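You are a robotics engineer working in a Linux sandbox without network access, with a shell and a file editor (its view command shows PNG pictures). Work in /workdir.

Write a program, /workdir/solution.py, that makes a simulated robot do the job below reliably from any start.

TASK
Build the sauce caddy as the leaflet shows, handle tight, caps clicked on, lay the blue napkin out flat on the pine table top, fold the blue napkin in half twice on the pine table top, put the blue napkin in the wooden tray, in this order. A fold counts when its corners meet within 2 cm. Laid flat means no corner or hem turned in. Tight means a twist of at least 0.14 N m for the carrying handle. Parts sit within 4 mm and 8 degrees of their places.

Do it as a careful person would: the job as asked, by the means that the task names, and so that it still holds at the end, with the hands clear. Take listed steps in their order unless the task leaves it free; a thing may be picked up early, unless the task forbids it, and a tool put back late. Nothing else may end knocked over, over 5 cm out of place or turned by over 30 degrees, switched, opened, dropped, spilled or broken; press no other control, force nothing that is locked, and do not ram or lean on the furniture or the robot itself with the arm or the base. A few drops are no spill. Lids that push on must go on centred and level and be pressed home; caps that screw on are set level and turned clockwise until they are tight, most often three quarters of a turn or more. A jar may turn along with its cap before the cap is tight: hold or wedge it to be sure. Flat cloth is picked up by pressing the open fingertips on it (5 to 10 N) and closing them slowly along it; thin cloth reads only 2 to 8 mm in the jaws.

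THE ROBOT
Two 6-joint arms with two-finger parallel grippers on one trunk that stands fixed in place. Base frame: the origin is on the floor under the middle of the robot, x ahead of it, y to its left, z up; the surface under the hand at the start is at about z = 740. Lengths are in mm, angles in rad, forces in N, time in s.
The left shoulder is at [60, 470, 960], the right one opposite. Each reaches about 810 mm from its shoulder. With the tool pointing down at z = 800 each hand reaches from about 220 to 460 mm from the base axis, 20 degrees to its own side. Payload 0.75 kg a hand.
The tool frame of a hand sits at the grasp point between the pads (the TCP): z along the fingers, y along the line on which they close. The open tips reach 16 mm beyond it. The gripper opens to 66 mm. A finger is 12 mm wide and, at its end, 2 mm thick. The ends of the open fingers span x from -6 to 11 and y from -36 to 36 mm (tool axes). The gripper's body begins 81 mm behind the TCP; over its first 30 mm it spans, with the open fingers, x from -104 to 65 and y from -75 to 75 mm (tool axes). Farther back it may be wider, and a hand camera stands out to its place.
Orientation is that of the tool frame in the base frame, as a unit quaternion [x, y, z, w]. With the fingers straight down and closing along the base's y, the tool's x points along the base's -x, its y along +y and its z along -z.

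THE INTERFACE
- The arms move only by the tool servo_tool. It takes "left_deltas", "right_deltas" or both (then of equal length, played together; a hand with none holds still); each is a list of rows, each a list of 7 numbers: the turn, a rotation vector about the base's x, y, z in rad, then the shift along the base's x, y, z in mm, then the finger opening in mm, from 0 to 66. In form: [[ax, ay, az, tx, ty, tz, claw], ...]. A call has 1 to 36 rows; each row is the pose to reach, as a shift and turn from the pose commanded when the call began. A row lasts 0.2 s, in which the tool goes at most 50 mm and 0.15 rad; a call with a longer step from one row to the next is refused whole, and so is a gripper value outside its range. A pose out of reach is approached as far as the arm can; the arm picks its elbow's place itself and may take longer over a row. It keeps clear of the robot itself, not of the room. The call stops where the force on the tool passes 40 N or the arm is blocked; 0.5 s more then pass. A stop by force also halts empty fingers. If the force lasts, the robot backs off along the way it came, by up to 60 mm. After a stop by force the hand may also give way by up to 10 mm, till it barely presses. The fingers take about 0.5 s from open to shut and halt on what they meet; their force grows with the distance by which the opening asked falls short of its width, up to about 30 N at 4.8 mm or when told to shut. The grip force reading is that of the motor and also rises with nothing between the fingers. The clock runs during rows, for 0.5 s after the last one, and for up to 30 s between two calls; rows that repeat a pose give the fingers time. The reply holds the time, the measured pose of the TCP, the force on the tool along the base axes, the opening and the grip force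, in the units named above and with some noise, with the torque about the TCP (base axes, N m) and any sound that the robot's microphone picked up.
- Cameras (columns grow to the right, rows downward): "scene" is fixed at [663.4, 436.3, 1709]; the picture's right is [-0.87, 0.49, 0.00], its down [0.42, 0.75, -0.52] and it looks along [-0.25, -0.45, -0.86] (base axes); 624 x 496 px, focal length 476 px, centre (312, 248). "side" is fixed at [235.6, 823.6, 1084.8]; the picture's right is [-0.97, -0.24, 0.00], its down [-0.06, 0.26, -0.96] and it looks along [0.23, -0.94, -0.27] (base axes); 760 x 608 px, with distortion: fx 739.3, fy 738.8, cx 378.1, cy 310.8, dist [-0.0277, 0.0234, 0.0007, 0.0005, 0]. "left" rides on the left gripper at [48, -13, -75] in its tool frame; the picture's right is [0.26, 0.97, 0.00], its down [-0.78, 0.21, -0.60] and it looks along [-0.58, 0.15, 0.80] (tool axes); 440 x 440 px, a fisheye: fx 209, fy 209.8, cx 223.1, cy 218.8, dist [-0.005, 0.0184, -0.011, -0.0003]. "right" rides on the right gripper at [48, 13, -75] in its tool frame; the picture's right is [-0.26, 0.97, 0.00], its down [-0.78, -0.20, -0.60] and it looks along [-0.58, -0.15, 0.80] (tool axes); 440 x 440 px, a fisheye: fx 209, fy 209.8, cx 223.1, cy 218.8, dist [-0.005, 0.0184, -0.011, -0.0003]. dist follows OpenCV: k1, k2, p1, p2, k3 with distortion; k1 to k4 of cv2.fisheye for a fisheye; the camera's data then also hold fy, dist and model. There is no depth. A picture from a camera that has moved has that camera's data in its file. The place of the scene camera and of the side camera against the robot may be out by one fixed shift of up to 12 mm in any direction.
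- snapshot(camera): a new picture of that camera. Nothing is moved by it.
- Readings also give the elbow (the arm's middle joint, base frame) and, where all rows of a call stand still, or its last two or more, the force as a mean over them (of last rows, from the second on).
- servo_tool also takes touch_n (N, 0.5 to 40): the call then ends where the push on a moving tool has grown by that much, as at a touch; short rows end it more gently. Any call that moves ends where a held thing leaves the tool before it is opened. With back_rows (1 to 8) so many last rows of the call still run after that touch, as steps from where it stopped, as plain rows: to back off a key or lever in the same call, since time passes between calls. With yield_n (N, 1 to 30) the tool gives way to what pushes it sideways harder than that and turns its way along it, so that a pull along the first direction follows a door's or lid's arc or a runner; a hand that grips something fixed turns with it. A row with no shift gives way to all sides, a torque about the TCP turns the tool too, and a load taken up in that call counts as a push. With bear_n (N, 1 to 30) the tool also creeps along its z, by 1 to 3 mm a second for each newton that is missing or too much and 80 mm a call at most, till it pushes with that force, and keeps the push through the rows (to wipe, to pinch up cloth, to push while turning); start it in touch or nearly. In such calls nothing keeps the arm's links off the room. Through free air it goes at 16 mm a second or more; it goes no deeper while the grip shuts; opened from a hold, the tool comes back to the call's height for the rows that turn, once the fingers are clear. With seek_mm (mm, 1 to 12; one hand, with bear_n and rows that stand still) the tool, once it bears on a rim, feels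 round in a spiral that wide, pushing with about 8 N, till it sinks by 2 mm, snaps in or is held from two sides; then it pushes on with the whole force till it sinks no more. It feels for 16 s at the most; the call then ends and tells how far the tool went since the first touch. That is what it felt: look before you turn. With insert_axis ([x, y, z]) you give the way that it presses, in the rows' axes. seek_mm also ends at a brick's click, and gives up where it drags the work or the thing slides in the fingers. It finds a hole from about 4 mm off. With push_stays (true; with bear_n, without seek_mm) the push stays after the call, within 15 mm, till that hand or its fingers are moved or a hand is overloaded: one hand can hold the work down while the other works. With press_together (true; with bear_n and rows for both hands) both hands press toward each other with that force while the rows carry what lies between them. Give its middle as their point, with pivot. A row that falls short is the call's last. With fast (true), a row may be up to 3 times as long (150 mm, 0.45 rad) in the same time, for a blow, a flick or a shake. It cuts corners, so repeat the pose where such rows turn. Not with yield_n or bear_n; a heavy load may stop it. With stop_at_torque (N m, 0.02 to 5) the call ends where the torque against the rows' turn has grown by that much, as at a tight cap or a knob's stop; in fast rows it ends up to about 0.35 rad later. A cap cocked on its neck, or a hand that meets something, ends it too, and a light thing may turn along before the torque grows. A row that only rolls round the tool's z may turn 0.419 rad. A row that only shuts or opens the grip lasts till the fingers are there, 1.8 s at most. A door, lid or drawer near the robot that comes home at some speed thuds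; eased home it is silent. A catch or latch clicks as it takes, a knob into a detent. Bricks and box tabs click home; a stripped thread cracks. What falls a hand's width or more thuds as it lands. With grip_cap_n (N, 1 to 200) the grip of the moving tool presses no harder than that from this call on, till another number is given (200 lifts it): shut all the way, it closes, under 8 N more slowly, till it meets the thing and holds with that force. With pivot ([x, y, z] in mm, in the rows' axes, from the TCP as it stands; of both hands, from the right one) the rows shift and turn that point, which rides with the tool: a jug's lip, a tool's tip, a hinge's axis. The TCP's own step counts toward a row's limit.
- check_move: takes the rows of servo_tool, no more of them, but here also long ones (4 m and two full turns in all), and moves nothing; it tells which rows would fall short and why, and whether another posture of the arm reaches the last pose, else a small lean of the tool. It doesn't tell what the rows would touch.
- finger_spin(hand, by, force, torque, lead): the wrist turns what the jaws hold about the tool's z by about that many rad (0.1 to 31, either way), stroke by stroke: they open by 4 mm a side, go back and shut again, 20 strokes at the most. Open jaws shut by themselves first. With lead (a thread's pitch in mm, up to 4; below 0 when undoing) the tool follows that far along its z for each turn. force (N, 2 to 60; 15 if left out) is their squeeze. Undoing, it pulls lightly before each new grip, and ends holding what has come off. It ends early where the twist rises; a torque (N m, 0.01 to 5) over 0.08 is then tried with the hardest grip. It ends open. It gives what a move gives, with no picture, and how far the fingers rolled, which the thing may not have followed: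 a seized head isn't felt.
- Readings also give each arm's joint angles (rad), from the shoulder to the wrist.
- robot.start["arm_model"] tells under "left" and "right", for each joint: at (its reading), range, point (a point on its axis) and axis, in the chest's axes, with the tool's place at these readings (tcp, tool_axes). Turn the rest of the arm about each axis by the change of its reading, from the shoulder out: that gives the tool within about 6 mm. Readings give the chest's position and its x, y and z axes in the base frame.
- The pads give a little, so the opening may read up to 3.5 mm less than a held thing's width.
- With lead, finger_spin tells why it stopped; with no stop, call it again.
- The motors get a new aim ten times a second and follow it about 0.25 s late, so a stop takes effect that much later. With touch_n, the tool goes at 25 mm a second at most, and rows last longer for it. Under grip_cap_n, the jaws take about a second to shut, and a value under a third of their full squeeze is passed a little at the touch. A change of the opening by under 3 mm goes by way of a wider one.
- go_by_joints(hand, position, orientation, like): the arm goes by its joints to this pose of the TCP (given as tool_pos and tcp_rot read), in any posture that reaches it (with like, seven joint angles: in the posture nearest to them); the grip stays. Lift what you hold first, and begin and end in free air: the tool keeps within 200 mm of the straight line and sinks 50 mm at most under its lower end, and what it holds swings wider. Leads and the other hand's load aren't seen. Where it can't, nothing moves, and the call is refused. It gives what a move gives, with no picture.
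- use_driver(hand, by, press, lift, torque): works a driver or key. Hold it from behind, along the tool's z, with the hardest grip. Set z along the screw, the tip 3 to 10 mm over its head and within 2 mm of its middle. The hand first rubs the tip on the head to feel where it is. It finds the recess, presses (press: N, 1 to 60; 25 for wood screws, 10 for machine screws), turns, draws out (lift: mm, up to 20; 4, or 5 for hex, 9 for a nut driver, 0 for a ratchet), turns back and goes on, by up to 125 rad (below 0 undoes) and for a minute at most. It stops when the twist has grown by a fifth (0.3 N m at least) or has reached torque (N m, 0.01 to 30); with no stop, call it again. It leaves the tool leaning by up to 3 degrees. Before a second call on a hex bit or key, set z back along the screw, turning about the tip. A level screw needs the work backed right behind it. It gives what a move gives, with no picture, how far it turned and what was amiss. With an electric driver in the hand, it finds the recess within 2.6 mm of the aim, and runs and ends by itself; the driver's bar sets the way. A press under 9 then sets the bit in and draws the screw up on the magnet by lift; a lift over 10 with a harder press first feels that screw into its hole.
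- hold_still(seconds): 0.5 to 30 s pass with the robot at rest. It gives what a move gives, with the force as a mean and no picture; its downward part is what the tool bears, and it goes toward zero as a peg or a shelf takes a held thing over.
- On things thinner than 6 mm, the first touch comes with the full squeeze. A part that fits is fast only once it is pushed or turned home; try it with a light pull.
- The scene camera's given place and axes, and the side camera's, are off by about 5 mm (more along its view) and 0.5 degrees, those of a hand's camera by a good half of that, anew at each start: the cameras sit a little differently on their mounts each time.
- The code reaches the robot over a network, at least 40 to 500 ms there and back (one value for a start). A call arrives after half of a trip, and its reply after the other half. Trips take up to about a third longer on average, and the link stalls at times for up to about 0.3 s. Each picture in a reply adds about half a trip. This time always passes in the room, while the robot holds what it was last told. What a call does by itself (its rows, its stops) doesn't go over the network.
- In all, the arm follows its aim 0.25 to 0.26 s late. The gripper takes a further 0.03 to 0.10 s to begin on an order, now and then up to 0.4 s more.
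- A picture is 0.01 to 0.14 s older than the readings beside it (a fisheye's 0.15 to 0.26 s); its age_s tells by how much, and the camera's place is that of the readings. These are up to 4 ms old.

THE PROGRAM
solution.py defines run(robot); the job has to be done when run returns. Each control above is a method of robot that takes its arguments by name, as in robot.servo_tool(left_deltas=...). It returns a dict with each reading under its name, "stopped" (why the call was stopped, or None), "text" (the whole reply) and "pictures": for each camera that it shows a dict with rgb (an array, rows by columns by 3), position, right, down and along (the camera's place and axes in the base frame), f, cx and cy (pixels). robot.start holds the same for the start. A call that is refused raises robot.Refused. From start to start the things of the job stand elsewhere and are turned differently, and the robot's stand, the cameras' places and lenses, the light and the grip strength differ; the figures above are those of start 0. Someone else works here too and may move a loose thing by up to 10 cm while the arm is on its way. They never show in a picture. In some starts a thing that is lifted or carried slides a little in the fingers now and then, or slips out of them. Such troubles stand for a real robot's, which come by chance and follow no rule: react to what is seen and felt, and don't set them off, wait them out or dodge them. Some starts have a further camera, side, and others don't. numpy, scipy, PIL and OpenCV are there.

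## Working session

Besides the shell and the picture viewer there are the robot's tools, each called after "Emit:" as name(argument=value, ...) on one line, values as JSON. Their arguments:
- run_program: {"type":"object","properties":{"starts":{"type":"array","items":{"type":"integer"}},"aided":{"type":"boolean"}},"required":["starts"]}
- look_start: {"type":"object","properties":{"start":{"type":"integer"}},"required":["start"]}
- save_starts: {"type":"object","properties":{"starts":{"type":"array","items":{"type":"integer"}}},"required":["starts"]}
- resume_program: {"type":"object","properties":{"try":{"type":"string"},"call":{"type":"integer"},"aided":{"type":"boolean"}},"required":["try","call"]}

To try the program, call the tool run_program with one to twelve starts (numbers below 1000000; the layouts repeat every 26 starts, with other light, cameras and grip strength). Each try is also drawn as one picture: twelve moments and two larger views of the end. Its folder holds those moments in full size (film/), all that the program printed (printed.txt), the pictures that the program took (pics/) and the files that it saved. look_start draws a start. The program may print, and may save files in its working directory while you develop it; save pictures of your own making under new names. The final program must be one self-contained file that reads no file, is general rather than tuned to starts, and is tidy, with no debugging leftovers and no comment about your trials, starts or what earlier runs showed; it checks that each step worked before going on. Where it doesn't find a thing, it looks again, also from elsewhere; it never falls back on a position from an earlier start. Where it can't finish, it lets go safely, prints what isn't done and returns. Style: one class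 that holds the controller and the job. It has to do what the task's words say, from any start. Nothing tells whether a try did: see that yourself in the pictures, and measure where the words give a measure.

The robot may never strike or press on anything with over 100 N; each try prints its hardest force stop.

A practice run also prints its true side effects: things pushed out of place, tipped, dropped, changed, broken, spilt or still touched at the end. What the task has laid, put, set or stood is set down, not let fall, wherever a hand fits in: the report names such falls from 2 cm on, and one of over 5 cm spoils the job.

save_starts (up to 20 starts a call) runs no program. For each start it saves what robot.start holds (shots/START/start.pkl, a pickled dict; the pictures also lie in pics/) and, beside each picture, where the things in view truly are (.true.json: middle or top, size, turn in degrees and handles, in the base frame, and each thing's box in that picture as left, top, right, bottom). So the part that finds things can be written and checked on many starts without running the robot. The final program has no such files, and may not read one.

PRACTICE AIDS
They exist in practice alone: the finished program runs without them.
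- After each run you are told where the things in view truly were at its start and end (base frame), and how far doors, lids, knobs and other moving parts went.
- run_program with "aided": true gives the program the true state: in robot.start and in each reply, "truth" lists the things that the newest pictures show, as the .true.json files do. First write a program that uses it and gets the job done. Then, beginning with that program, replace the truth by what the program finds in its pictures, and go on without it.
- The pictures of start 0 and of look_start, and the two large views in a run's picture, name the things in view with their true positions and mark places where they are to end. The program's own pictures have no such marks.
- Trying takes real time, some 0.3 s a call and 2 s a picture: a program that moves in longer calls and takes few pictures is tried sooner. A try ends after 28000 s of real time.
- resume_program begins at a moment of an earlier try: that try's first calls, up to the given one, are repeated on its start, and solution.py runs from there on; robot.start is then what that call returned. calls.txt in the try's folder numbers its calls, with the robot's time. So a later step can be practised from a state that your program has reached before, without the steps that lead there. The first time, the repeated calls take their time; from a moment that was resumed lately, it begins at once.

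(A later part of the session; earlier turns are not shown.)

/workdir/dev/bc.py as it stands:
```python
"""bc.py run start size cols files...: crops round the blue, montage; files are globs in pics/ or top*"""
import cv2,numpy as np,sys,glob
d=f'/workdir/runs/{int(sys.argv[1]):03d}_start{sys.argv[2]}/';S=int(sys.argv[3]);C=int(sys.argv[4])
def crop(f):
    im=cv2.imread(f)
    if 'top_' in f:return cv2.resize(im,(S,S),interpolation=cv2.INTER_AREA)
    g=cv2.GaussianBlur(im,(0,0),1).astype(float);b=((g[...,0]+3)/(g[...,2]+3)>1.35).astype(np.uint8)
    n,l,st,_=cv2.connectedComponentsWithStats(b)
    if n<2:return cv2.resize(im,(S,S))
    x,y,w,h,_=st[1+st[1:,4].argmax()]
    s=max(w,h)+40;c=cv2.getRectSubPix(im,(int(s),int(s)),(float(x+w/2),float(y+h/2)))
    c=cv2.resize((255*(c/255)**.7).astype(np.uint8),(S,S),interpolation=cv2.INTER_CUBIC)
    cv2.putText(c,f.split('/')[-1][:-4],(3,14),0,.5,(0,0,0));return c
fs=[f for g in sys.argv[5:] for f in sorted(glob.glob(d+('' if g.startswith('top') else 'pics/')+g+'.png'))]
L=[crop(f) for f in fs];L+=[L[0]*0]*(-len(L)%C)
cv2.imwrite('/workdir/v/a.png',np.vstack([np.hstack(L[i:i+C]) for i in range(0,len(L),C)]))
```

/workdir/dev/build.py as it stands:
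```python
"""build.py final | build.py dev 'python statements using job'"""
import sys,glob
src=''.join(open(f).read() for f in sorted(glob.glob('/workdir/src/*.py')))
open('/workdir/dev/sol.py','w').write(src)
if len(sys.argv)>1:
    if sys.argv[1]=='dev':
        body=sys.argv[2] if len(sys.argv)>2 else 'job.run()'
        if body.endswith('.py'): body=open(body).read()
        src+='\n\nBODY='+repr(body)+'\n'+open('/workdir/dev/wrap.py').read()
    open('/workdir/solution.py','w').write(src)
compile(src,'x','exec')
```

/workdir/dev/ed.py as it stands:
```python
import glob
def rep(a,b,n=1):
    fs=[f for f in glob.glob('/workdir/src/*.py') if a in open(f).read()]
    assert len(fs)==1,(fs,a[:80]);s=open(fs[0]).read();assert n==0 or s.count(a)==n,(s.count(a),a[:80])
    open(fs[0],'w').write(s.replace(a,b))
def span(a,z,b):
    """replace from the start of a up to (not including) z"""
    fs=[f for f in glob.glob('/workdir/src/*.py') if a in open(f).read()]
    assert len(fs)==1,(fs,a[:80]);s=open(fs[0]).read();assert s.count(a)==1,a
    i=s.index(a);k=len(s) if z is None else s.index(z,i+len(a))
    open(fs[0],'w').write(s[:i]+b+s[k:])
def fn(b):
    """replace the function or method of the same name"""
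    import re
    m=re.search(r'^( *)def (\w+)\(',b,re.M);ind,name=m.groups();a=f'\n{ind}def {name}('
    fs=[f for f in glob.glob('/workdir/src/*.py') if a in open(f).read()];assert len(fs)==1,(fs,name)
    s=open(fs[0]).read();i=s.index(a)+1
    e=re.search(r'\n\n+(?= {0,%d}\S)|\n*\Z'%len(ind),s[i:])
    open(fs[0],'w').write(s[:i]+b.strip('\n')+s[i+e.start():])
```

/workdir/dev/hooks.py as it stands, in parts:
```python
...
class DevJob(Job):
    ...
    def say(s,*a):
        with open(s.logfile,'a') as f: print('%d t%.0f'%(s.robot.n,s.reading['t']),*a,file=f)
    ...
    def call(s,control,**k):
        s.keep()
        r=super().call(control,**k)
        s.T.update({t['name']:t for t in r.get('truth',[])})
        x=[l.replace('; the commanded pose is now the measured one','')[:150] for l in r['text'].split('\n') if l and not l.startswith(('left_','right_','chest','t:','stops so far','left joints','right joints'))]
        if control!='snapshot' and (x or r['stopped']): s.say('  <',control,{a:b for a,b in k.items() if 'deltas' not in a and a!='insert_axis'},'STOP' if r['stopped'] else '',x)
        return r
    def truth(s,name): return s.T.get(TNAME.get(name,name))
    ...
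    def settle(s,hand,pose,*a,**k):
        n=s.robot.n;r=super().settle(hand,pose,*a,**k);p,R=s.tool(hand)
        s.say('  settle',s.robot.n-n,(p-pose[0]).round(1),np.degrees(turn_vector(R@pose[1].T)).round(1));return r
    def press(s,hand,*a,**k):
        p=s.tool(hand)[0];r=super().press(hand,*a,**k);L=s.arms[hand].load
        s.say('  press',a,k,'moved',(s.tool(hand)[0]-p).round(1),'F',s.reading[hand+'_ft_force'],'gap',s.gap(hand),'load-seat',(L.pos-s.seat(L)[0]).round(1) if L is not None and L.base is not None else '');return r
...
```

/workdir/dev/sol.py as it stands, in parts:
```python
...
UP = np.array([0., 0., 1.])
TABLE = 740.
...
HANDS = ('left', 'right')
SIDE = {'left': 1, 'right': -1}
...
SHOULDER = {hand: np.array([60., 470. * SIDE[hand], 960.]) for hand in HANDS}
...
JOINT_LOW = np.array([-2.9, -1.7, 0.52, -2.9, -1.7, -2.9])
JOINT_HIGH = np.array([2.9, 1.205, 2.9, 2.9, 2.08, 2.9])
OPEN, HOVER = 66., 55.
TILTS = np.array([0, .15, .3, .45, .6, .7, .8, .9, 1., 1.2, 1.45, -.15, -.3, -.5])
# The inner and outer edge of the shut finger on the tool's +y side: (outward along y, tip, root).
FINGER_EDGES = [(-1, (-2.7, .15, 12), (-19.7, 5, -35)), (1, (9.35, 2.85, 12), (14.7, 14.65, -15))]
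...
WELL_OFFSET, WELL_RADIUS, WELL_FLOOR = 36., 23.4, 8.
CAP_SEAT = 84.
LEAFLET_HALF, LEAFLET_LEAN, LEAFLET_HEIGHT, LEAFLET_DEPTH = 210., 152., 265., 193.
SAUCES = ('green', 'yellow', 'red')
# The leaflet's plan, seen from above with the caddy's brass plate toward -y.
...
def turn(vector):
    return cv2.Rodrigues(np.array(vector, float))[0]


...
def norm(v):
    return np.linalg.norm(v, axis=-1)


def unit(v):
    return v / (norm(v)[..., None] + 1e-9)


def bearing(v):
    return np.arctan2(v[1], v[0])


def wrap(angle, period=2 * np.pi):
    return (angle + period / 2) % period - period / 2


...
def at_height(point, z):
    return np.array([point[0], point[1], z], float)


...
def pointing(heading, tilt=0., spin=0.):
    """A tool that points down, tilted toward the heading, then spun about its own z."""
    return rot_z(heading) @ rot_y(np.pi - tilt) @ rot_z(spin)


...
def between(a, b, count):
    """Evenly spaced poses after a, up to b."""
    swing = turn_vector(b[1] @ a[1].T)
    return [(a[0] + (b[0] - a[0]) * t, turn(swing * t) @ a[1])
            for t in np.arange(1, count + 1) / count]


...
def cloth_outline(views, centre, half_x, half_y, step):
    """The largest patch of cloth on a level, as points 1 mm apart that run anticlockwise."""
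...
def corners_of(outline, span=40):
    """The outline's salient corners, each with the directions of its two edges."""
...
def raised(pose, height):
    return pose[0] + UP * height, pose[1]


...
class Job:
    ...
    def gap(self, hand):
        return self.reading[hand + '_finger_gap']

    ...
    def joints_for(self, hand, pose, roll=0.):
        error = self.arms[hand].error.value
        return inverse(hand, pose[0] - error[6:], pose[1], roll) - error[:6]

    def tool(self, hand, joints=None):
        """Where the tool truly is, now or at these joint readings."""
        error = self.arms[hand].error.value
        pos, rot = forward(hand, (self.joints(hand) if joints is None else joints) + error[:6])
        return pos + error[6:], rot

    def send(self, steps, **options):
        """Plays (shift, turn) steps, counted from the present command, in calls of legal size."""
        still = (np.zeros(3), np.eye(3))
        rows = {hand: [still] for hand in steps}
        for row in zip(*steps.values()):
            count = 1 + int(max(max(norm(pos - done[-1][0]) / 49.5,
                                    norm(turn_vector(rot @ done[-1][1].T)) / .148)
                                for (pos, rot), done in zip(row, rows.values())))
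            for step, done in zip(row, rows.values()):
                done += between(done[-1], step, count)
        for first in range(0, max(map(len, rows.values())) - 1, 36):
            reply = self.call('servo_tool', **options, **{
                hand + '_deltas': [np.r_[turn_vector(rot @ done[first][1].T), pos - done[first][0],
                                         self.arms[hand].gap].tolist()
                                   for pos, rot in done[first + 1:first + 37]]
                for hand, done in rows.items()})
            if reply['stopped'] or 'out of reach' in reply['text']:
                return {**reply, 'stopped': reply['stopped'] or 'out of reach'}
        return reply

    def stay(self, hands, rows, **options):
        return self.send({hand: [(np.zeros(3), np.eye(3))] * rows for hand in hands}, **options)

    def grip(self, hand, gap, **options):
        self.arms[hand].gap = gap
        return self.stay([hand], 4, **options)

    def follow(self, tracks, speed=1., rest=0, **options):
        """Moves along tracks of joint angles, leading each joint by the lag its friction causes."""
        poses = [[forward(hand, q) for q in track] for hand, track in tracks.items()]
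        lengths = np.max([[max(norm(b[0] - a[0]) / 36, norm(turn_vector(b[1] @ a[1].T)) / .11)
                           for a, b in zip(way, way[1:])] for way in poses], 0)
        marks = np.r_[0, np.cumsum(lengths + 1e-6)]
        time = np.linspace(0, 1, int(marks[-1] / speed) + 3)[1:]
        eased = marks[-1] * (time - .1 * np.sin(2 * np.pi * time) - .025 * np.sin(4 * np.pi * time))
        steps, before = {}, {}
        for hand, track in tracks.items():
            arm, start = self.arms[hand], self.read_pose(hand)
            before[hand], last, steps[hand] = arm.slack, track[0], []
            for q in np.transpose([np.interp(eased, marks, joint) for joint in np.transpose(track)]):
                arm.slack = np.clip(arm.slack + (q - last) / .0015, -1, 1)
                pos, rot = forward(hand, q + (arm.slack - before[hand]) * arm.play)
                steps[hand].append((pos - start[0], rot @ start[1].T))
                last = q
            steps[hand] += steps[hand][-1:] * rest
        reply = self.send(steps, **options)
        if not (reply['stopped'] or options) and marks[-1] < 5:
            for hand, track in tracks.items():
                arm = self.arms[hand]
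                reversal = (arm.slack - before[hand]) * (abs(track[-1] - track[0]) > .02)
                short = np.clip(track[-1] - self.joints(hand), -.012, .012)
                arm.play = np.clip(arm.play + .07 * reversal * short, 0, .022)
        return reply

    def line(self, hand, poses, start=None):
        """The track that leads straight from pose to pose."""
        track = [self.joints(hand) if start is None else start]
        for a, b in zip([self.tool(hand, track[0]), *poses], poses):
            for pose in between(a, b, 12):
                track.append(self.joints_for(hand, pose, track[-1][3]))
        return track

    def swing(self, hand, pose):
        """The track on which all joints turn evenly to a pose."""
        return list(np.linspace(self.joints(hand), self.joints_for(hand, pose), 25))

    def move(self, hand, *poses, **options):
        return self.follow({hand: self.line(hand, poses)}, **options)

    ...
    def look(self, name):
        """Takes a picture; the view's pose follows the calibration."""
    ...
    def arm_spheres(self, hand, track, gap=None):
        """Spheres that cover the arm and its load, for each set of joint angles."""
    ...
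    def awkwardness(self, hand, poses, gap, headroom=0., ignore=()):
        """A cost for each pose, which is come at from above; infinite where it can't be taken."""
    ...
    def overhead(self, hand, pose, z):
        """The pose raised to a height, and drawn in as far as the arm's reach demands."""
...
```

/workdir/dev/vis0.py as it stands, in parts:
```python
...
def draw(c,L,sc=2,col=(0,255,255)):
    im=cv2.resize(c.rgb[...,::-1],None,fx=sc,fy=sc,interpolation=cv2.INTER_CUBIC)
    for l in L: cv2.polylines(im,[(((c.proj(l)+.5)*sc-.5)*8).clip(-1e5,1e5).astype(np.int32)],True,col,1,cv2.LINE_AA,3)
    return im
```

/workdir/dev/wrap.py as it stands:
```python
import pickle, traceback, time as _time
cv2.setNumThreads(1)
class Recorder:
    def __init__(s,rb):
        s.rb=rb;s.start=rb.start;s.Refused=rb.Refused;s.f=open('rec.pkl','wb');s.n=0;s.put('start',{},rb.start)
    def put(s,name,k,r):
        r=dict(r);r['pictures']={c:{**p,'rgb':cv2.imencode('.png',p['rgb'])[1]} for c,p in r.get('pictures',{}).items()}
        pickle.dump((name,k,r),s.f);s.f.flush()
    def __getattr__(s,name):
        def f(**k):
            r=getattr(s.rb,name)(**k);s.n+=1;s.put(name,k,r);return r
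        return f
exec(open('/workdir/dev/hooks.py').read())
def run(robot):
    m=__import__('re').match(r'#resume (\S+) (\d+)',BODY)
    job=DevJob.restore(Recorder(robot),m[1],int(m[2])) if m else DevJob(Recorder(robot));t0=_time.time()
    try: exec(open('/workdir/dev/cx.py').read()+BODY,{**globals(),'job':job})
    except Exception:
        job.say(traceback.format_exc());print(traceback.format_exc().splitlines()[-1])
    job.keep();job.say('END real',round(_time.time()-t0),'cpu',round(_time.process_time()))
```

View /workdir/v/a.png

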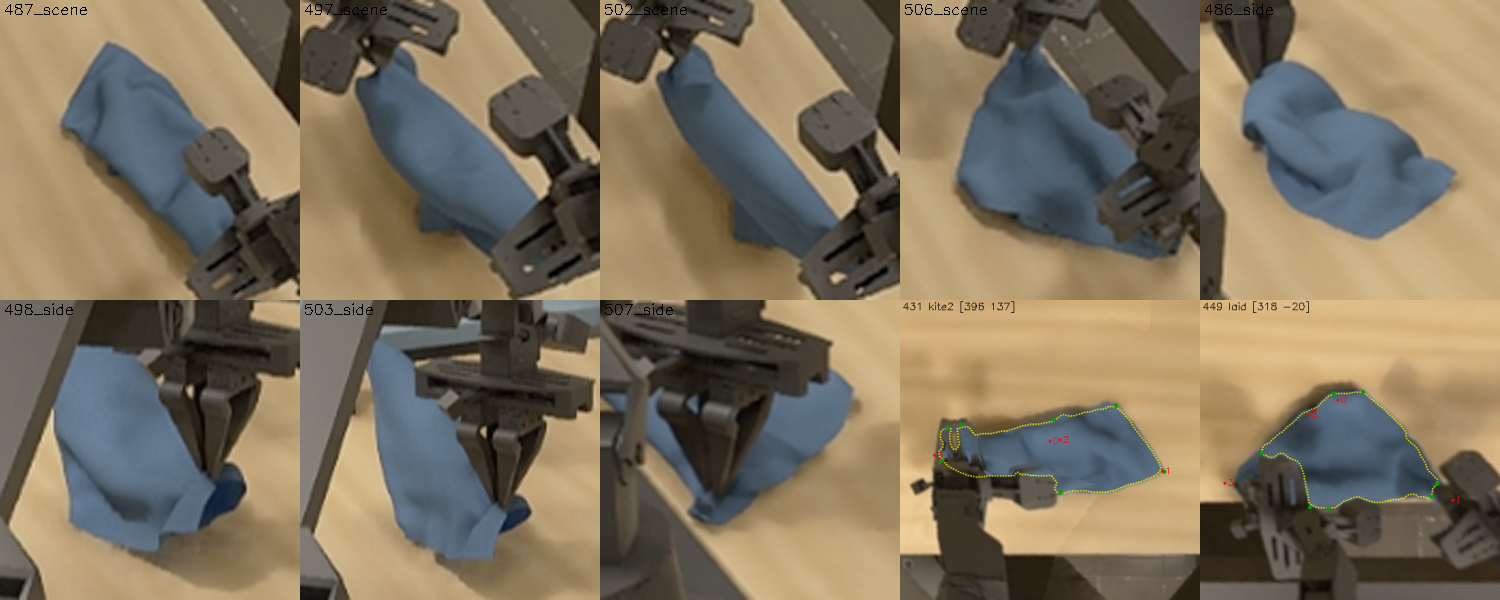

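```bash
cd /workdir/dev; python3 - <<'E'
from ed import *
rep("OPEN, HOVER = 66., 55.\n","OPEN, HOVER = 66., 55.\nFINGERTIP = np.array([3.7, 0., 16.])\n")
rep("CAP_SEAT = 84.\n","CAP_SEAT = 84.\nNAPKIN = 280.\n")
rep('''    def send(self, steps, **options):''','''    def send(self, steps, **options):''')
rep('''    def follow(self, tracks''','''    def slide_fingers(self, hands, gap, **options):
        """Opens or shuts the fingers slowly."""
        count = int(max(abs(gap - self.arms[hand].gap) for hand in hands) / 4) + 2
        rows = {}
        for hand in hands:
            gaps = [*np.linspace(self.arms[hand].gap, gap, count), gap, gap]
            rows[hand + '_deltas'] = [[0.] * 6 + [float(value)] for value in gaps]
            self.arms[hand].gap = gap
        return self.call('servo_tool', **rows, **options)

    def follow(self, tracks''')
E
cat > /workdir/src/85_napkin.py <<'E'

    # ------------------------------------------------------------ handling cloth

    def fingertips(self, hand):
        pos, rot = self.tool(hand)
        return pos + rot @ FINGERTIP

    def leaning(self, hand, point, rot):
        """The tool's pose with its fingertips at a point, leaning out as far as reach demands."""
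        axis = unit(np.cross(point - SHOULDER[hand], UP))
        for lean in np.arange(0, 1.2, .04):
            leant = turn(axis * lean) @ rot
            pose = point - leant @ FINGERTIP, leant
            q = self.joints_for(hand, pose)
            if q[1] < JOINT_HIGH[1] - .01 and q[2] > JOINT_LOW[2] + .15:
                break
        return pose

    def lead(self, ways, speed=.6, **options):
        """Leads the fingertips of one hand or both along ways of (point, rotation)."""
        tracks = {}
        for hand, way in ways.items():
            start = (self.fingertips(hand), self.tool(hand)[1])
            tracks[hand] = self.line(hand, [self.leaning(hand, *pose) for a, b in zip([start, *way], way)
                                            for pose in between(a, b, 3)])
        return self.follow(tracks, speed, **options)

    def holds(self, hands):
        return all(self.gap(hand) > .7 for hand in hands)

    def view_napkin(self, near):
        """The napkin's outline, as the fixed camera and both hands see it from above."""
        tracks = {}
        for hand in HANDS:
            place = np.array([min(near[0], 400.), near[1] + 230 * SIDE[hand], TABLE + 240])
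            self.arms[hand].gap = OPEN
            tracks[hand] = self.swing(hand, self.leaning(hand, place, pointing(-1.4 * SIDE[hand], .55)))
        self.follow(tracks, rest=2)
        views = [self.look(name) for name in ('scene', *HANDS)]
        outline = cloth_outline(views, at_height(near, TABLE + 2), 300, 450, 2)
        self.draw('view', views, outline)
        return outline

    def pinch_options(self, hand, spot):
        """Costs and poses for pinching up a ridge at a spot, the best first."""
        poses, penalties = [], []
        for step, tilt in product(range(24), (0, .15, .3, .5, .7, .9, -.15, -.3, -.5)):
            rot = pointing(bearing(spot.along) + step * np.pi / 12, tilt)
            poses.append((at_height(spot.pos, TABLE + 5 * abs(np.sin(tilt))) - rot @ FINGERTIP, rot))
            penalties.append(spot.strict * abs(wrap(step * np.pi / 12, np.pi)) + 1.5 * abs(tilt))
        cost = self.awkwardness(hand, poses, spot.width, HOVER) + penalties
        return [(cost[i], poses[i]) for i in np.argsort(cost)[:25] if np.isfinite(cost[i])]

    def pinch_poses(self, spots):
        """The cost of pinching these spots, one for each hand named, and the poses for it."""
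        best = (np.inf, None)
        for choice in product(*[self.pinch_options(hand, spot) for hand, spot in spots.items()]):
            cost, poses = sum(c[0] for c in choice), dict(zip(spots, (c[1] for c in choice)))
            if cost < best[0] and len(spots) == 2:
                (a, size_a), (b, size_b) = [self.arm_spheres(hand, [self.joints_for(hand, pose)], OPEN)
                                            for hand, pose in poses.items()]
                room = (norm(a[0][:, None] - b[0]) - size_a[:, None] - size_b).min()
                cost += 3 * np.exp(-room / 15) if room > 8 else np.inf
            if cost < best[0]:
                best = (cost, poses)
        return best

    def pinch(self, spots):
        """Pinches the cloth up at these spots; tells whether all hands then hold it."""
        _, poses = self.pinch_poses(spots)
        if poses is None:
            return False
        for hand, spot in spots.items():
            self.arms[hand].gap = spot.width
        self.follow({hand: self.swing(hand, self.overhead(hand, pose, TABLE + 130))
                     for hand, pose in poses.items()})
        self.follow({hand: self.line(hand, [raised(pose, 25)]) for hand, pose in poses.items()}, .6)
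        for hand, pose in poses.items():
            self.settle(hand, raised(pose, 10), 2.)
            self.move(hand, raised(pose, -1), speed=.15, touch_n=9)
            self.press(hand, 5, 5)
            self.look(hand)
            self.slide_fingers([hand], 0., bear_n=5, insert_axis=[0, 0, -1])
        self.follow({hand: self.line(hand, [raised(self.tool(hand), 25)]) for hand in spots}, .3, rest=1)
        return self.holds(spots)

    def release(self, hands):
        self.slide_fingers(hands, 40.)
        self.lead({hand: [(self.fingertips(hand) + UP * 110, self.tool(hand)[1])] for hand in hands})

    def trail(self, hand, centre):
        """Lets the cloth hang from one hand, and draws it out along the table."""
        rot = pointing(-1.3 * SIDE[hand])
        x = centre[0] - 50

        def way(*stations):
            return {hand: [(np.array([x, centre[1] + y * SIDE[hand], TABLE + z]), rot) for y, z in stations]}

        self.lead({hand: [(self.fingertips(hand) + UP * 150, self.tool(hand)[1])]}, 1.)
        self.lead(way((-150, 400)), 1., rest=3)
        self.lead(way((40, 290), (280, 30), (300, 8)), rest=1)

    def spread(self, centre, depth):
        """Lets the cloth hang taut between both hands, and lays it out toward the robot."""
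        chord = self.fingertips('left') - self.fingertips('right')
        rots = {hand: pointing(bearing(self.tool(hand)[1][:, 1]) - bearing(chord)) for hand in HANDS}

        def ways(*stations):
            span = norm(self.fingertips('left') - self.fingertips('right'))
            return {hand: [(centre + (x, SIDE[hand] * span / 2, z), rots[hand]) for x, z in stations]
                    for hand in HANDS}

        self.lead({hand: [(self.fingertips(hand) + UP * 120, self.tool(hand)[1])] for hand in HANDS})
        self.lead(ways((0, depth + 60)), rest=2)
        self.hang('up')
        for hand in HANDS:
            self.stay([hand], 10, bear_n=3, insert_axis=[0, SIDE[hand], 0])
            self.hang('taut')
        self.lead(ways((185, depth + 30)), rest=4)
        self.lead(ways((175, depth), (90, depth - 35), (-110, 20), (-125, 6)), rest=1)
        self.hang('laid')
E
cat >> hooks.py <<'E'
def _hang(s,tag):
    s.look('side' if 'side' in s.cameras else 'scene');t=s.truth('blue napkin')
    s.say('HANG',tag,*([np.array(t['own_corners']).astype(int).tolist()] if t else []),'tips',s.fingertips('left').round(),s.fingertips('right').round(),'span %.1f'%norm(s.fingertips('left')-s.fingertips('right')),'Fy',s.reading['left_ft_force'][1],s.reading['right_ft_force'][1],'g',s.gap('left'),s.gap('right'))
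DevJob.hang=_hang
E
echo "route pick set_down look_at fit lower locate seated pinch spread trail" > traced.txt
cat > t.py <<'E'
#resume 024_start23 429
job.release(['left'])
c=np.array([395.,0,TABLE])
o=job.view_napkin(c+(0,120,0));K=corners_of(o)
k=min(K,key=lambda k:k.pos[1]);a=max(K,key=lambda k:k.pos[1]);ax=unit(a.pos-k.pos)
sgn=min((1,-1),key=lambda s:unit(o[(k.index+s*70)%len(o)]-k.pos)@ax)
P=o[(k.index+sgn*75)%len(o)];e=unit(P-k.pos);n=np.cross(UP,e)*sgn
assert job.pinch({'right':Record(pos=P+n*16,along=e,width=50,strict=1),'left':Record(pos=a.pos+a.inward*28,along=a.inward,width=50,strict=1)})
job.spread(c,225)
job.release(HANDS)
o=job.view_napkin(c)
E
python3 build.py dev t.py
```

```text
(no output)
```

Emit:
resume_program(try="024_start23", call=429, aided=true)

```text
start 23: the program ran to its end; ended at 1019 s after 38 calls; force stops 0; side effects: none; picture: runs/027_start23/film.png
truly, at the start (base frame, mm): sauce caddy middle [380.0, 206.0, 760.0], turned 80.0 degrees; red squeeze bottle middle [603.0, 260.0, 787.0], turned 83.0 degrees; yellow squeeze bottle middle [603.0, 471.0, 787.0], turned 20.0 degrees; green squeeze bottle middle [639.0, 47.0, 787.0], turned 168.0 degrees; salt shaker middle [583.0, -181.0, 778.0], turned 166.0 degrees; carrying handle middle [558.0, -63.0, 811.0], turned -144.0 degrees; red nozzle cap middle [514.0, 250.0, 756.0], turned -19.0 degrees; yellow nozzle cap middle [522.0, 185.0, 756.0], turned -25.0 degrees; green nozzle cap middle [573.0, 374.0, 756.0], turned 77.0 degrees; blue napkin middle [449.0, 5.0, 765.0], its own corners [[428.0, 31.0, 743.0], [430.0, -77.0, 743.0], [414.0, -26.0, 785.0], [458.0, 117.0, 741.0]], 20% lying open; pine table top top [590.0, 0.0, 740.0], turned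 90.0 degrees; tray top [450.0, -473.0, 745.0], turned 173.0 degrees
truly, at the end (base frame, mm): sauce caddy middle [398.0, 600.0, 760.0], turned 81.0 degrees; red squeeze bottle middle [357.0, 571.0, 795.0], turned 133.0 degrees; yellow squeeze bottle middle [367.0, 641.0, 795.0], turned -34.0 degrees; green squeeze bottle middle [427.0, 560.0, 795.0], turned -74.0 degrees; salt shaker middle [438.0, 631.0, 786.0], turned 70.0 degrees; carrying handle middle [398.0, 600.0, 839.0], turned -108.0 degrees; red nozzle cap middle [357.0, 571.0, 848.0], turned -24.0 degrees; yellow nozzle cap middle [367.0, 641.0, 848.0], turned -31.0 degrees; green nozzle cap middle [427.0, 560.0, 848.0], turned -148.0 degrees; blue napkin middle [283.0, 0.0, 747.0], its own corners [[382.0, -28.0, 741.0], [231.0, -135.0, 710.0], [381.0, 51.0, 741.0], [241.0, 179.0, 741.0]], 44% lying open; pine table top top [590.0, 0.0, 740.0], turned 90.0 degrees; tray top [450.0, -473.0, 745.0], turned 173.0 degrees; wooden tray middle [450.0, -473.0, 751.0], turned 173.0 degrees
```

```bash
cd /workdir; grep -v -E "settle" runs/027_start23/log.txt | cut -c1-200; python3 dev/bc.py 27 23 300 4 '*side' 'top*'
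```

```text
435 t944 NAP view [[409, 136, 740], [365, -28, 741], [411, 121, 757], [395, 316, 745]] 0.35 786.0 gaps 65.8 65.4
435 t944    area 164 [(363, -28, 84, 5), (460, 37, 118, 1), (397, 307, 41, 14)]
435 t944 > pinch ({right:rec,left:rec})
443 t959   press (5, 5) {} moved [ 1.5  3.3 -0.6] F [-2.5, -5.3, 6.7] gap 49.7 load-seat 
448 t969   press (5, 5) {} moved [ 0.5 -0.1 -0.1] F [-4.4, 1.5, 8.5] gap 50.3 load-seat 
451 t980 = pinch True gaps 2.5 1.8
451 t980 > spread ([395.0, 0.0, 740.0],225)
454 t986 HANG up [[396, -39, 860], [368, -151, 1000], [391, 60, 880], [402, 154, 1024]] tips [ 402.  121. 1019.] [ 400. -117. 1034.] span 238.3 Fy 3.7 0.3 g 2.5 1.8
456 t989 HANG taut [[395, -29, 862], [367, -149, 1001], [397, 67, 877], [401, 180, 1018]] tips [ 401.  146. 1012.] [ 400. -118. 1035.] span 264.0 Fy -5.1 1.5 g 2.5 1.8
458 t992 HANG taut [[378, -43, 872], [364, -175, 1003], [390, 48, 882], [401, 180, 1018]] tips [ 401.  146. 1012.] [ 399. -146. 1038.] span 293.7 Fy -4.9 5.4 g 2.5 1.8
461 t1002 HANG laid [[381, -28, 741], [229, -148, 723], [380, 56, 741], [275, 185, 761]] tips [273. 150. 754.] [ 273. -150.  753.] span 300.8 Fy -1.8 1.7 g 2.5 1.8
467 t1017 NAP view [[382, -28, 741], [231, -135, 710], [381, 51, 741], [241, 179, 741]] 0.44 773.0 gaps 65.5 66.0
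467 t1017    area 195 [(231, -166, 103, 3), (399, -11, 133, 2), (370, 53, 120, 0), (240, 173, 34, 20), (217, -158, 96, 5)]
467 t1017 END real 214 cpu 2
```

View /workdir/v/a.png

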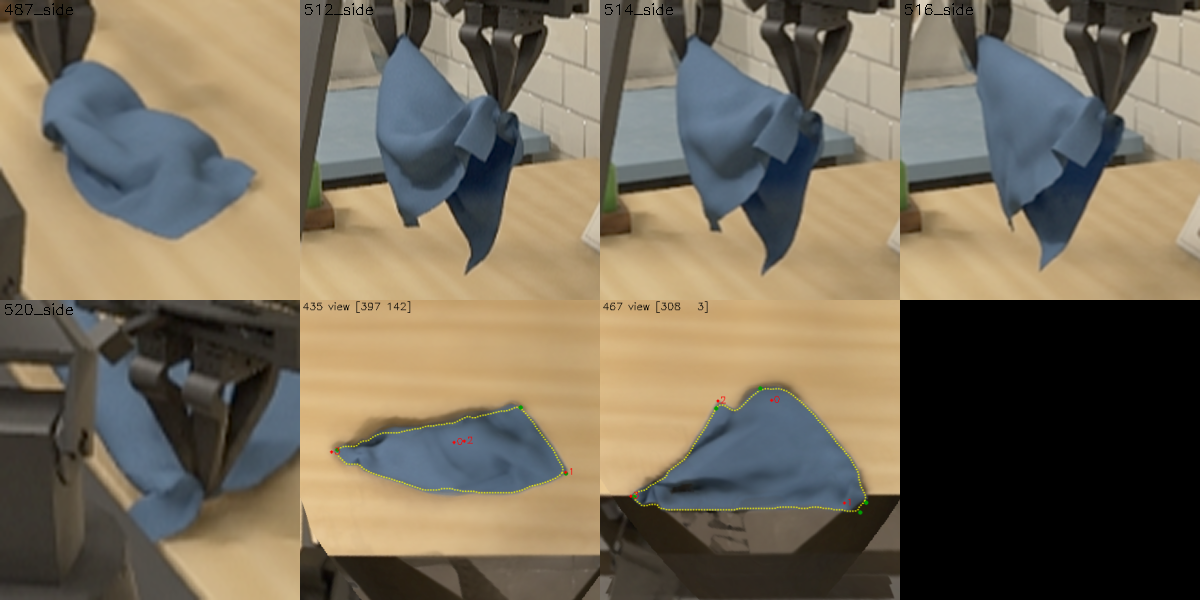

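```bash
cd /workdir/dev; python3 - <<'E'
from ed import *
rep("self.stay([hand], 10, bear_n=3,","self.stay([hand], 16, bear_n=3,")
E
cat > t.py <<'E'
#resume 027_start23 467
c=np.array([395.,0,TABLE])
o=job.view_napkin(c);K=corners_of(o)
k=max(K,key=lambda k:k.pos[0]);a=max(K,key=lambda k:k.pos[1])
assert job.pinch({'right':Record(pos=k.pos+k.inward*16,along=k.inward,width=56,strict=1),'left':Record(pos=a.pos+a.inward*24+(8,0,0),along=a.inward,width=44,strict=1)})
job.spread(c,258)
job.release(HANDS)
o=job.view_napkin(c);job.look('side')
E
python3 build.py dev t.py
```

```text
(no output)
```

Emit:
resume_program(try="027_start23", call=467, aided=true)

```text
start 23: the program ran to its end; ended at 1099 s after 34 calls; force stops 0; side effects: none; picture: runs/028_start23/film.png
truly, at the start (base frame, mm): sauce caddy middle [380.0, 206.0, 760.0], turned 80.0 degrees; red squeeze bottle middle [603.0, 260.0, 787.0], turned 83.0 degrees; yellow squeeze bottle middle [603.0, 471.0, 787.0], turned 20.0 degrees; green squeeze bottle middle [639.0, 47.0, 787.0], turned 168.0 degrees; salt shaker middle [583.0, -181.0, 778.0], turned 166.0 degrees; carrying handle middle [558.0, -63.0, 811.0], turned -144.0 degrees; red nozzle cap middle [514.0, 250.0, 756.0], turned -19.0 degrees; yellow nozzle cap middle [522.0, 185.0, 756.0], turned -25.0 degrees; green nozzle cap middle [573.0, 374.0, 756.0], turned 77.0 degrees; blue napkin middle [449.0, 5.0, 765.0], its own corners [[428.0, 31.0, 743.0], [430.0, -77.0, 743.0], [414.0, -26.0, 785.0], [458.0, 117.0, 741.0]], 20% lying open; pine table top top [590.0, 0.0, 740.0], turned 90.0 degrees; tray top [450.0, -473.0, 745.0], turned 173.0 degrees
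truly, at the end (base frame, mm): sauce caddy middle [398.0, 600.0, 760.0], turned 81.0 degrees; red squeeze bottle middle [357.0, 571.0, 795.0], turned 133.0 degrees; yellow squeeze bottle middle [367.0, 641.0, 795.0], turned -34.0 degrees; green squeeze bottle middle [427.0, 560.0, 795.0], turned -74.0 degrees; salt shaker middle [438.0, 631.0, 786.0], turned 70.0 degrees; carrying handle middle [398.0, 600.0, 839.0], turned -108.0 degrees; red nozzle cap middle [357.0, 571.0, 848.0], turned -24.0 degrees; yellow nozzle cap middle [367.0, 641.0, 848.0], turned -31.0 degrees; green nozzle cap middle [427.0, 560.0, 848.0], turned -148.0 degrees; blue napkin middle [299.0, -35.0, 749.0], its own corners [[320.0, -119.0, 742.0], [466.0, -68.0, 763.0], [289.0, -102.0, 746.0], [304.0, 86.0, 745.0]], 34% lying open; pine table top top [590.0, 0.0, 740.0], turned 90.0 degrees; tray top [450.0, -473.0, 745.0], turned 173.0 degrees; wooden tray middle [450.0, -473.0, 751.0], turned 173.0 degrees
```

```bash
cd /workdir; grep -v -E "settle" runs/028_start23/log.txt | cut -c1-200; python3 dev/bc.py 28 23 300 4 '*side' 'top*'
```

```text
471 t1020 NAP view [[382, -28, 741], [231, -135, 710], [381, 51, 741], [241, 179, 741]] 0.44 773.0 gaps 65.4 65.8
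471 t1020    area 195 [(230, -168, 93, 4), (369, 53, 121, 0), (237, 173, 27, 30)]
471 t1020 > pinch ({right:rec,left:rec})
476 t1031   press (5, 5) {} moved [1.3 1.6 0. ] F [-2.9, -4.8, 7.1] gap 56.3 load-seat 
481 t1041   press (5, 5) {} moved [ 0.2 -0.3  0.1] F [-2.2, 3.4, 5.1] gap 43.5 load-seat 
484 t1052 = pinch True gaps 1.8 2.6
484 t1052 > spread ([395.0, 0.0, 740.0],258)
487 t1058 HANG up [[396, -39, 1003], [385, -117, 837], [420, -72, 1068], [422, 84, 1056]] tips [ 398.   64. 1047.] [ 398.  -66. 1069.] span 131.6 Fy 6.4 -1.4 g 1.8 2.6
489 t1062 HANG taut [[396, -39, 1002], [384, -107, 836], [417, -69, 1069], [419, 108, 1048]] tips [ 396.   88. 1040.] [ 396.  -64. 1071.] span 154.7 Fy -7.4 1.5 g 1.8 2.6
491 t1067 HANG taut [[391, -45, 997], [377, -105, 830], [411, -73, 1064], [418, 107, 1048]] tips [ 394.   87. 1040.] [ 389.  -68. 1066.] span 156.9 Fy -8.3 11.3 g 1.8 2.6
494 t1076 HANG laid [[310, -90, 744], [465, -69, 763], [290, -87, 756], [294, 99, 768]] tips [271.  79. 759.] [271. -81. 757.] span 160.1 Fy -10.5 9.6 g 1.8 2.6
500 t1097 NAP view [[320, -119, 742], [466, -68, 763], [289, -102, 746], [304, 86, 745]] 0.34 772.0 gaps 66.0 65.8
500 t1097    area 164 [(456, -61, 53, 5), (300, 80, 63, 7), (219, 45, 114, 2), (291, -152, 105, 1)]
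501 t1097 END real 152 cpu 2
```

View /workdir/v/a.png

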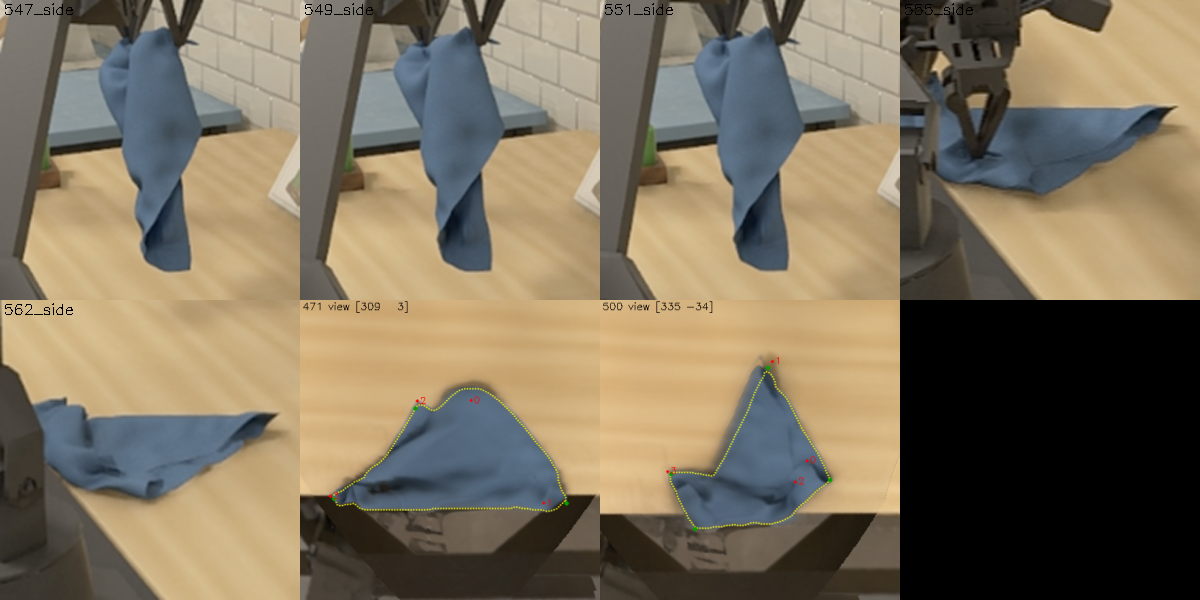

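```bash
cd /workdir/dev; cat > t.py <<'E'
#resume 027_start23 467
c=np.array([395.,0,TABLE])
o=job.view_napkin(c);K=corners_of(o)
a=max(K,key=lambda k:k.pos[1]);d=unit(np.array([-1,.3,0]))
assert job.pinch({'right':Record(pos=np.array([383,-28,742.]),along=d,width=56,strict=1),'left':Record(pos=a.pos+a.inward*24+(8,0,0),along=a.inward,width=44,strict=1)})
job.spread(c,258)
job.release(HANDS)
o=job.view_napkin(c);job.look('side')
E
python3 build.py dev t.py
```

```text
(no output)
```

Emit:
resume_program(try="027_start23", call=467, aided=true)

```text
start 23: the program ran to its end; ended at 1092 s after 34 calls; force stops 0; side effects: none; picture: runs/029_start23/film.png
truly, at the start (base frame, mm): sauce caddy middle [380.0, 206.0, 760.0], turned 80.0 degrees; red squeeze bottle middle [603.0, 260.0, 787.0], turned 83.0 degrees; yellow squeeze bottle middle [603.0, 471.0, 787.0], turned 20.0 degrees; green squeeze bottle middle [639.0, 47.0, 787.0], turned 168.0 degrees; salt shaker middle [583.0, -181.0, 778.0], turned 166.0 degrees; carrying handle middle [558.0, -63.0, 811.0], turned -144.0 degrees; red nozzle cap middle [514.0, 250.0, 756.0], turned -19.0 degrees; yellow nozzle cap middle [522.0, 185.0, 756.0], turned -25.0 degrees; green nozzle cap middle [573.0, 374.0, 756.0], turned 77.0 degrees; blue napkin middle [449.0, 5.0, 765.0], its own corners [[428.0, 31.0, 743.0], [430.0, -77.0, 743.0], [414.0, -26.0, 785.0], [458.0, 117.0, 741.0]], 20% lying open; pine table top top [590.0, 0.0, 740.0], turned 90.0 degrees; tray top [450.0, -473.0, 745.0], turned 173.0 degrees
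truly, at the end (base frame, mm): sauce caddy middle [398.0, 600.0, 760.0], turned 81.0 degrees; red squeeze bottle middle [357.0, 571.0, 795.0], turned 133.0 degrees; yellow squeeze bottle middle [367.0, 641.0, 795.0], turned -34.0 degrees; green squeeze bottle middle [427.0, 560.0, 795.0], turned -74.0 degrees; salt shaker middle [438.0, 631.0, 786.0], turned 70.0 degrees; carrying handle middle [398.0, 600.0, 839.0], turned -108.0 degrees; red nozzle cap middle [357.0, 571.0, 848.0], turned -24.0 degrees; yellow nozzle cap middle [367.0, 641.0, 848.0], turned -31.0 degrees; green nozzle cap middle [427.0, 560.0, 848.0], turned -148.0 degrees; blue napkin middle [332.0, 13.0, 744.0], its own corners [[266.0, -126.0, 742.0], [491.0, -103.0, 741.0], [423.0, 181.0, 741.0], [286.0, 143.0, 742.0]], 74% lying open; pine table top top [590.0, 0.0, 740.0], turned 90.0 degrees; tray top [450.0, -473.0, 745.0], turned 173.0 degrees; wooden tray middle [450.0, -473.0, 751.0], turned 173.0 degrees; leaflet middle [800.0, 112.0, 873.0], turned -93.0 degrees
```

```bash
cd /workdir; grep -v -E "settle|press" runs/029_start23/log.txt | cut -c1-200; python3 dev/bc.py 29 23 300 4 '*side' 'top*'
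```

```text
471 t1020 NAP view [[382, -28, 741], [231, -135, 710], [381, 51, 741], [241, 179, 741]] 0.44 773.0 gaps 65.7 65.8
471 t1020    area 195 [(228, -170, 87, 5), (369, 53, 124, 0), (238, 175, 39, 15)]
471 t1020 > pinch ({right:rec,left:rec})
483 t1049   < servo_tool {'bear_n': 5} STOP ['stopped in row 9 (left hand): the held thing left the tool']
484 t1051 = pinch True gaps 10.5 2.0
484 t1051 > spread ([395.0, 0.0, 740.0],258)
487 t1056 HANG up [[400, -106, 1073], [414, -107, 841], [420, 117, 877], [407, 123, 1054]] tips [ 397.  101. 1052.] [ 398. -104. 1075.] span 206.5 Fy 5.3 -2.0 g 11.1 2.0
489 t1061 HANG taut [[399, -104, 1074], [414, -101, 840], [402, 144, 868], [406, 154, 1047]] tips [ 396.  132. 1045.] [ 397. -103. 1075.] span 236.5 Fy -6.5 -0.7 g 10.7 2.0
491 t1065 HANG taut [[396, -108, 1065], [407, -94, 831], [395, 151, 871], [406, 154, 1047]] tips [ 396.  132. 1046.] [ 394. -106. 1067.] span 238.5 Fy -6.9 9.1 g 10.7 2.0
494 t1076 HANG laid [[276, -123, 754], [493, -104, 741], [421, 181, 741], [284, 142, 757]] tips [274. 120. 754.] [ 275. -122.  756.] span 242.1 Fy -6.5 5.5 g 10.7 2.0
500 t1090 NAP view [[266, -126, 742], [491, -103, 741], [423, 181, 741], [286, 143, 742]] 0.74 770.0 gaps 65.4 65.6
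500 t1090    area 249 [(492, -103, 87, 5), (422, 178, 81, 3), (337, 153, 105, 1), (317, 149, 84, 1), (230, 113, 106, 0), (238, -139, 103, 4)]
501 t1090 END real 166 cpu 2
```

View /workdir/v/a.png

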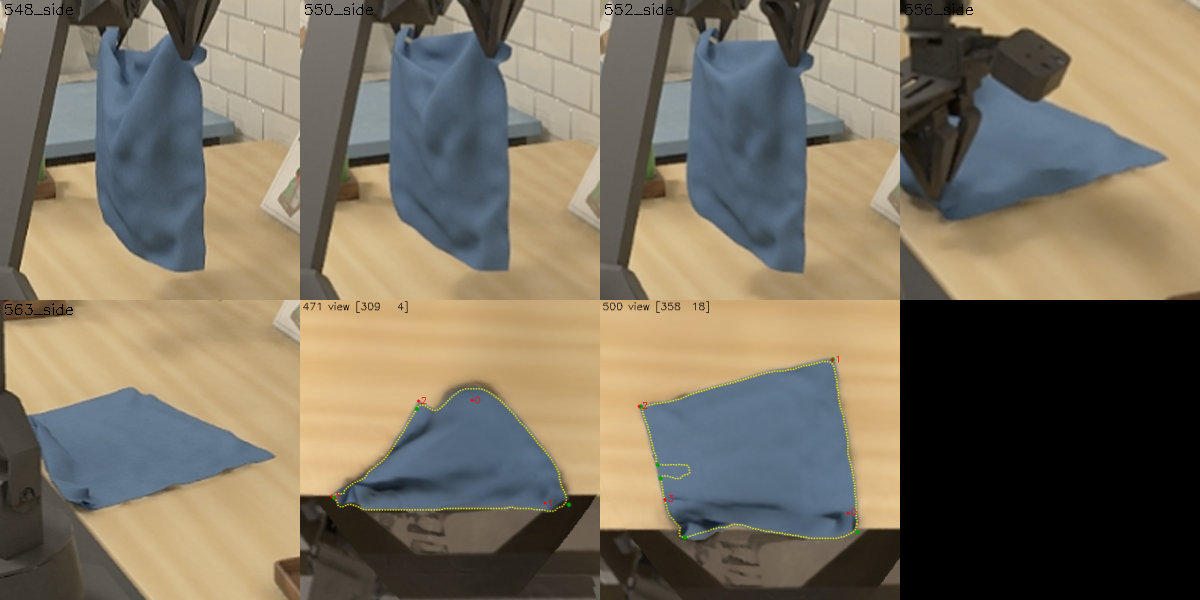

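```bash
cd /workdir/dev; python3 - <<'E'
from ed import *
rep("NAPKIN = 280.","NAPKIN = 300.")
rep("def spread(self, centre, depth):","def spread(self, centre, depth, sense=1):")
rep("(centre + (x, SIDE[hand] * span / 2, z), rots[hand])","(centre + (sense * x, SIDE[hand] * span / 2, z), rots[hand])")
rep("""            self.slide_fingers([hand], 0., bear_n=5, insert_axis=[0, 0, -1])
""","""            if self.slide_fingers([hand], 0., bear_n=5, insert_axis=[0, 0, -1])['stopped']:
                self.grip(hand, 0.)
""")
E
cat > t.py <<'E'
#resume 029_start23 500
c=np.array([405.,0,TABLE])
o=job.view_napkin(c);K=corners_of(o)
a,b=[min(K,key=lambda k:norm(k.pos-p)) for p in ((423,181,742),(491,-103,742))]
assert job.pinch({h:Record(pos=k.pos+k.inward*26,along=k.inward,width=46,strict=3) for h,k in zip(HANDS,(a,b))})
job.look('left');job.look('right')
job.spread(c,275,-1)
job.release(HANDS)
o=job.view_napkin(c);job.look('side')
E
python3 build.py dev t.py
```

```text
(no output)
```

Emit:
resume_program(try="029_start23", call=500, aided=true)

```text
start 23: the program ran to its end; ended at 1169 s after 36 calls; force stops 0; side effects: none; picture: runs/030_start23/film.png
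truly, at the start (base frame, mm): sauce caddy middle [380.0, 206.0, 760.0], turned 80.0 degrees; red squeeze bottle middle [603.0, 260.0, 787.0], turned 83.0 degrees; yellow squeeze bottle middle [603.0, 471.0, 787.0], turned 20.0 degrees; green squeeze bottle middle [639.0, 47.0, 787.0], turned 168.0 degrees; salt shaker middle [583.0, -181.0, 778.0], turned 166.0 degrees; carrying handle middle [558.0, -63.0, 811.0], turned -144.0 degrees; red nozzle cap middle [514.0, 250.0, 756.0], turned -19.0 degrees; yellow nozzle cap middle [522.0, 185.0, 756.0], turned -25.0 degrees; green nozzle cap middle [573.0, 374.0, 756.0], turned 77.0 degrees; blue napkin middle [449.0, 5.0, 765.0], its own corners [[428.0, 31.0, 743.0], [430.0, -77.0, 743.0], [414.0, -26.0, 785.0], [458.0, 117.0, 741.0]], 20% lying open; pine table top top [590.0, 0.0, 740.0], turned 90.0 degrees; tray top [450.0, -473.0, 745.0], turned 173.0 degrees
truly, at the end (base frame, mm): sauce caddy middle [398.0, 600.0, 760.0], turned 81.0 degrees; red squeeze bottle middle [357.0, 571.0, 795.0], turned 133.0 degrees; yellow squeeze bottle middle [367.0, 641.0, 795.0], turned -34.0 degrees; green squeeze bottle middle [427.0, 560.0, 795.0], turned -74.0 degrees; salt shaker middle [438.0, 631.0, 786.0], turned 70.0 degrees; carrying handle middle [398.0, 600.0, 839.0], turned -108.0 degrees; red nozzle cap middle [357.0, 571.0, 848.0], turned -24.0 degrees; yellow nozzle cap middle [367.0, 641.0, 848.0], turned -31.0 degrees; green nozzle cap middle [427.0, 560.0, 848.0], turned -148.0 degrees; blue napkin middle [412.0, 9.0, 742.0], its own corners [[284.0, -135.0, 758.0], [561.0, -130.0, 747.0], [553.0, 154.0, 749.0], [264.0, 152.0, 744.0]], 93% lying open; pine table top top [590.0, 0.0, 740.0], turned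 90.0 degrees; tray top [450.0, -473.0, 745.0], turned 173.0 degrees; wooden tray middle [450.0, -473.0, 751.0], turned 173.0 degrees; leaflet middle [800.0, 112.0, 873.0], turned -93.0 degrees
```

```bash
cd /workdir; grep -v -E "settle|press" runs/030_start23/log.txt | cut -c1-200; python3 dev/bc.py 30 23 300 4 '*side' 'top*'
```

```text
504 t1093 NAP view [[266, -126, 742], [491, -103, 741], [423, 181, 741], [286, 143, 742]] 0.74 770.0 gaps 65.5 65.6
504 t1093    area 249 [(491, -102, 89, 4), (422, 178, 81, 3), (345, 158, 101, 1), (323, 152, 84, 1), (229, 113, 105, 1), (238, -140, 103, 4)]
504 t1093 > pinch ({left:rec,right:rec})
517 t1130 = pinch True gaps 2.0 1.7
519 t1130 > spread ([405.0, 0.0, 740.0],275,-1)
522 t1136 HANG up [[379, -131, 847], [427, -131, 1067], [416, 146, 1084], [377, 147, 835]] tips [ 411.  121. 1076.] [ 412. -119. 1080.] span 239.9 Fy 5.0 0.2 g 2.0 1.7
524 t1140 HANG taut [[385, -126, 850], [426, -124, 1070], [412, 164, 1077], [374, 150, 825]] tips [ 407.  139. 1068.] [ 407. -115. 1082.] span 254.5 Fy -8.7 2.7 g 2.0 1.7
526 t1145 HANG taut [[380, -127, 851], [423, -125, 1072], [412, 164, 1077], [375, 148, 825]] tips [ 407.  139. 1068.] [ 404. -117. 1083.] span 256.5 Fy -7.1 8.7 g 2.0 1.7
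529 t1154 HANG laid [[285, -136, 757], [540, -129, 741], [534, 154, 754], [262, 151, 743]] tips [521. 130. 741.] [ 520. -126.  742.] span 256.1 Fy 0.5 0.4 g 2.0 1.6
535 t1167 NAP view [[284, -135, 758], [561, -130, 747], [553, 154, 749], [264, 152, 744]] 0.93 758.0 gaps 66.1 66.2
535 t1167    area 279 [(558, -131, 78, 2), (548, 146, 89, 0), (336, 148, 93, 0), (321, 148, 77, 1), (267, 146, 83, 1), (282, -129, 114, 2)]
536 t1167 END real 204 cpu 2
```

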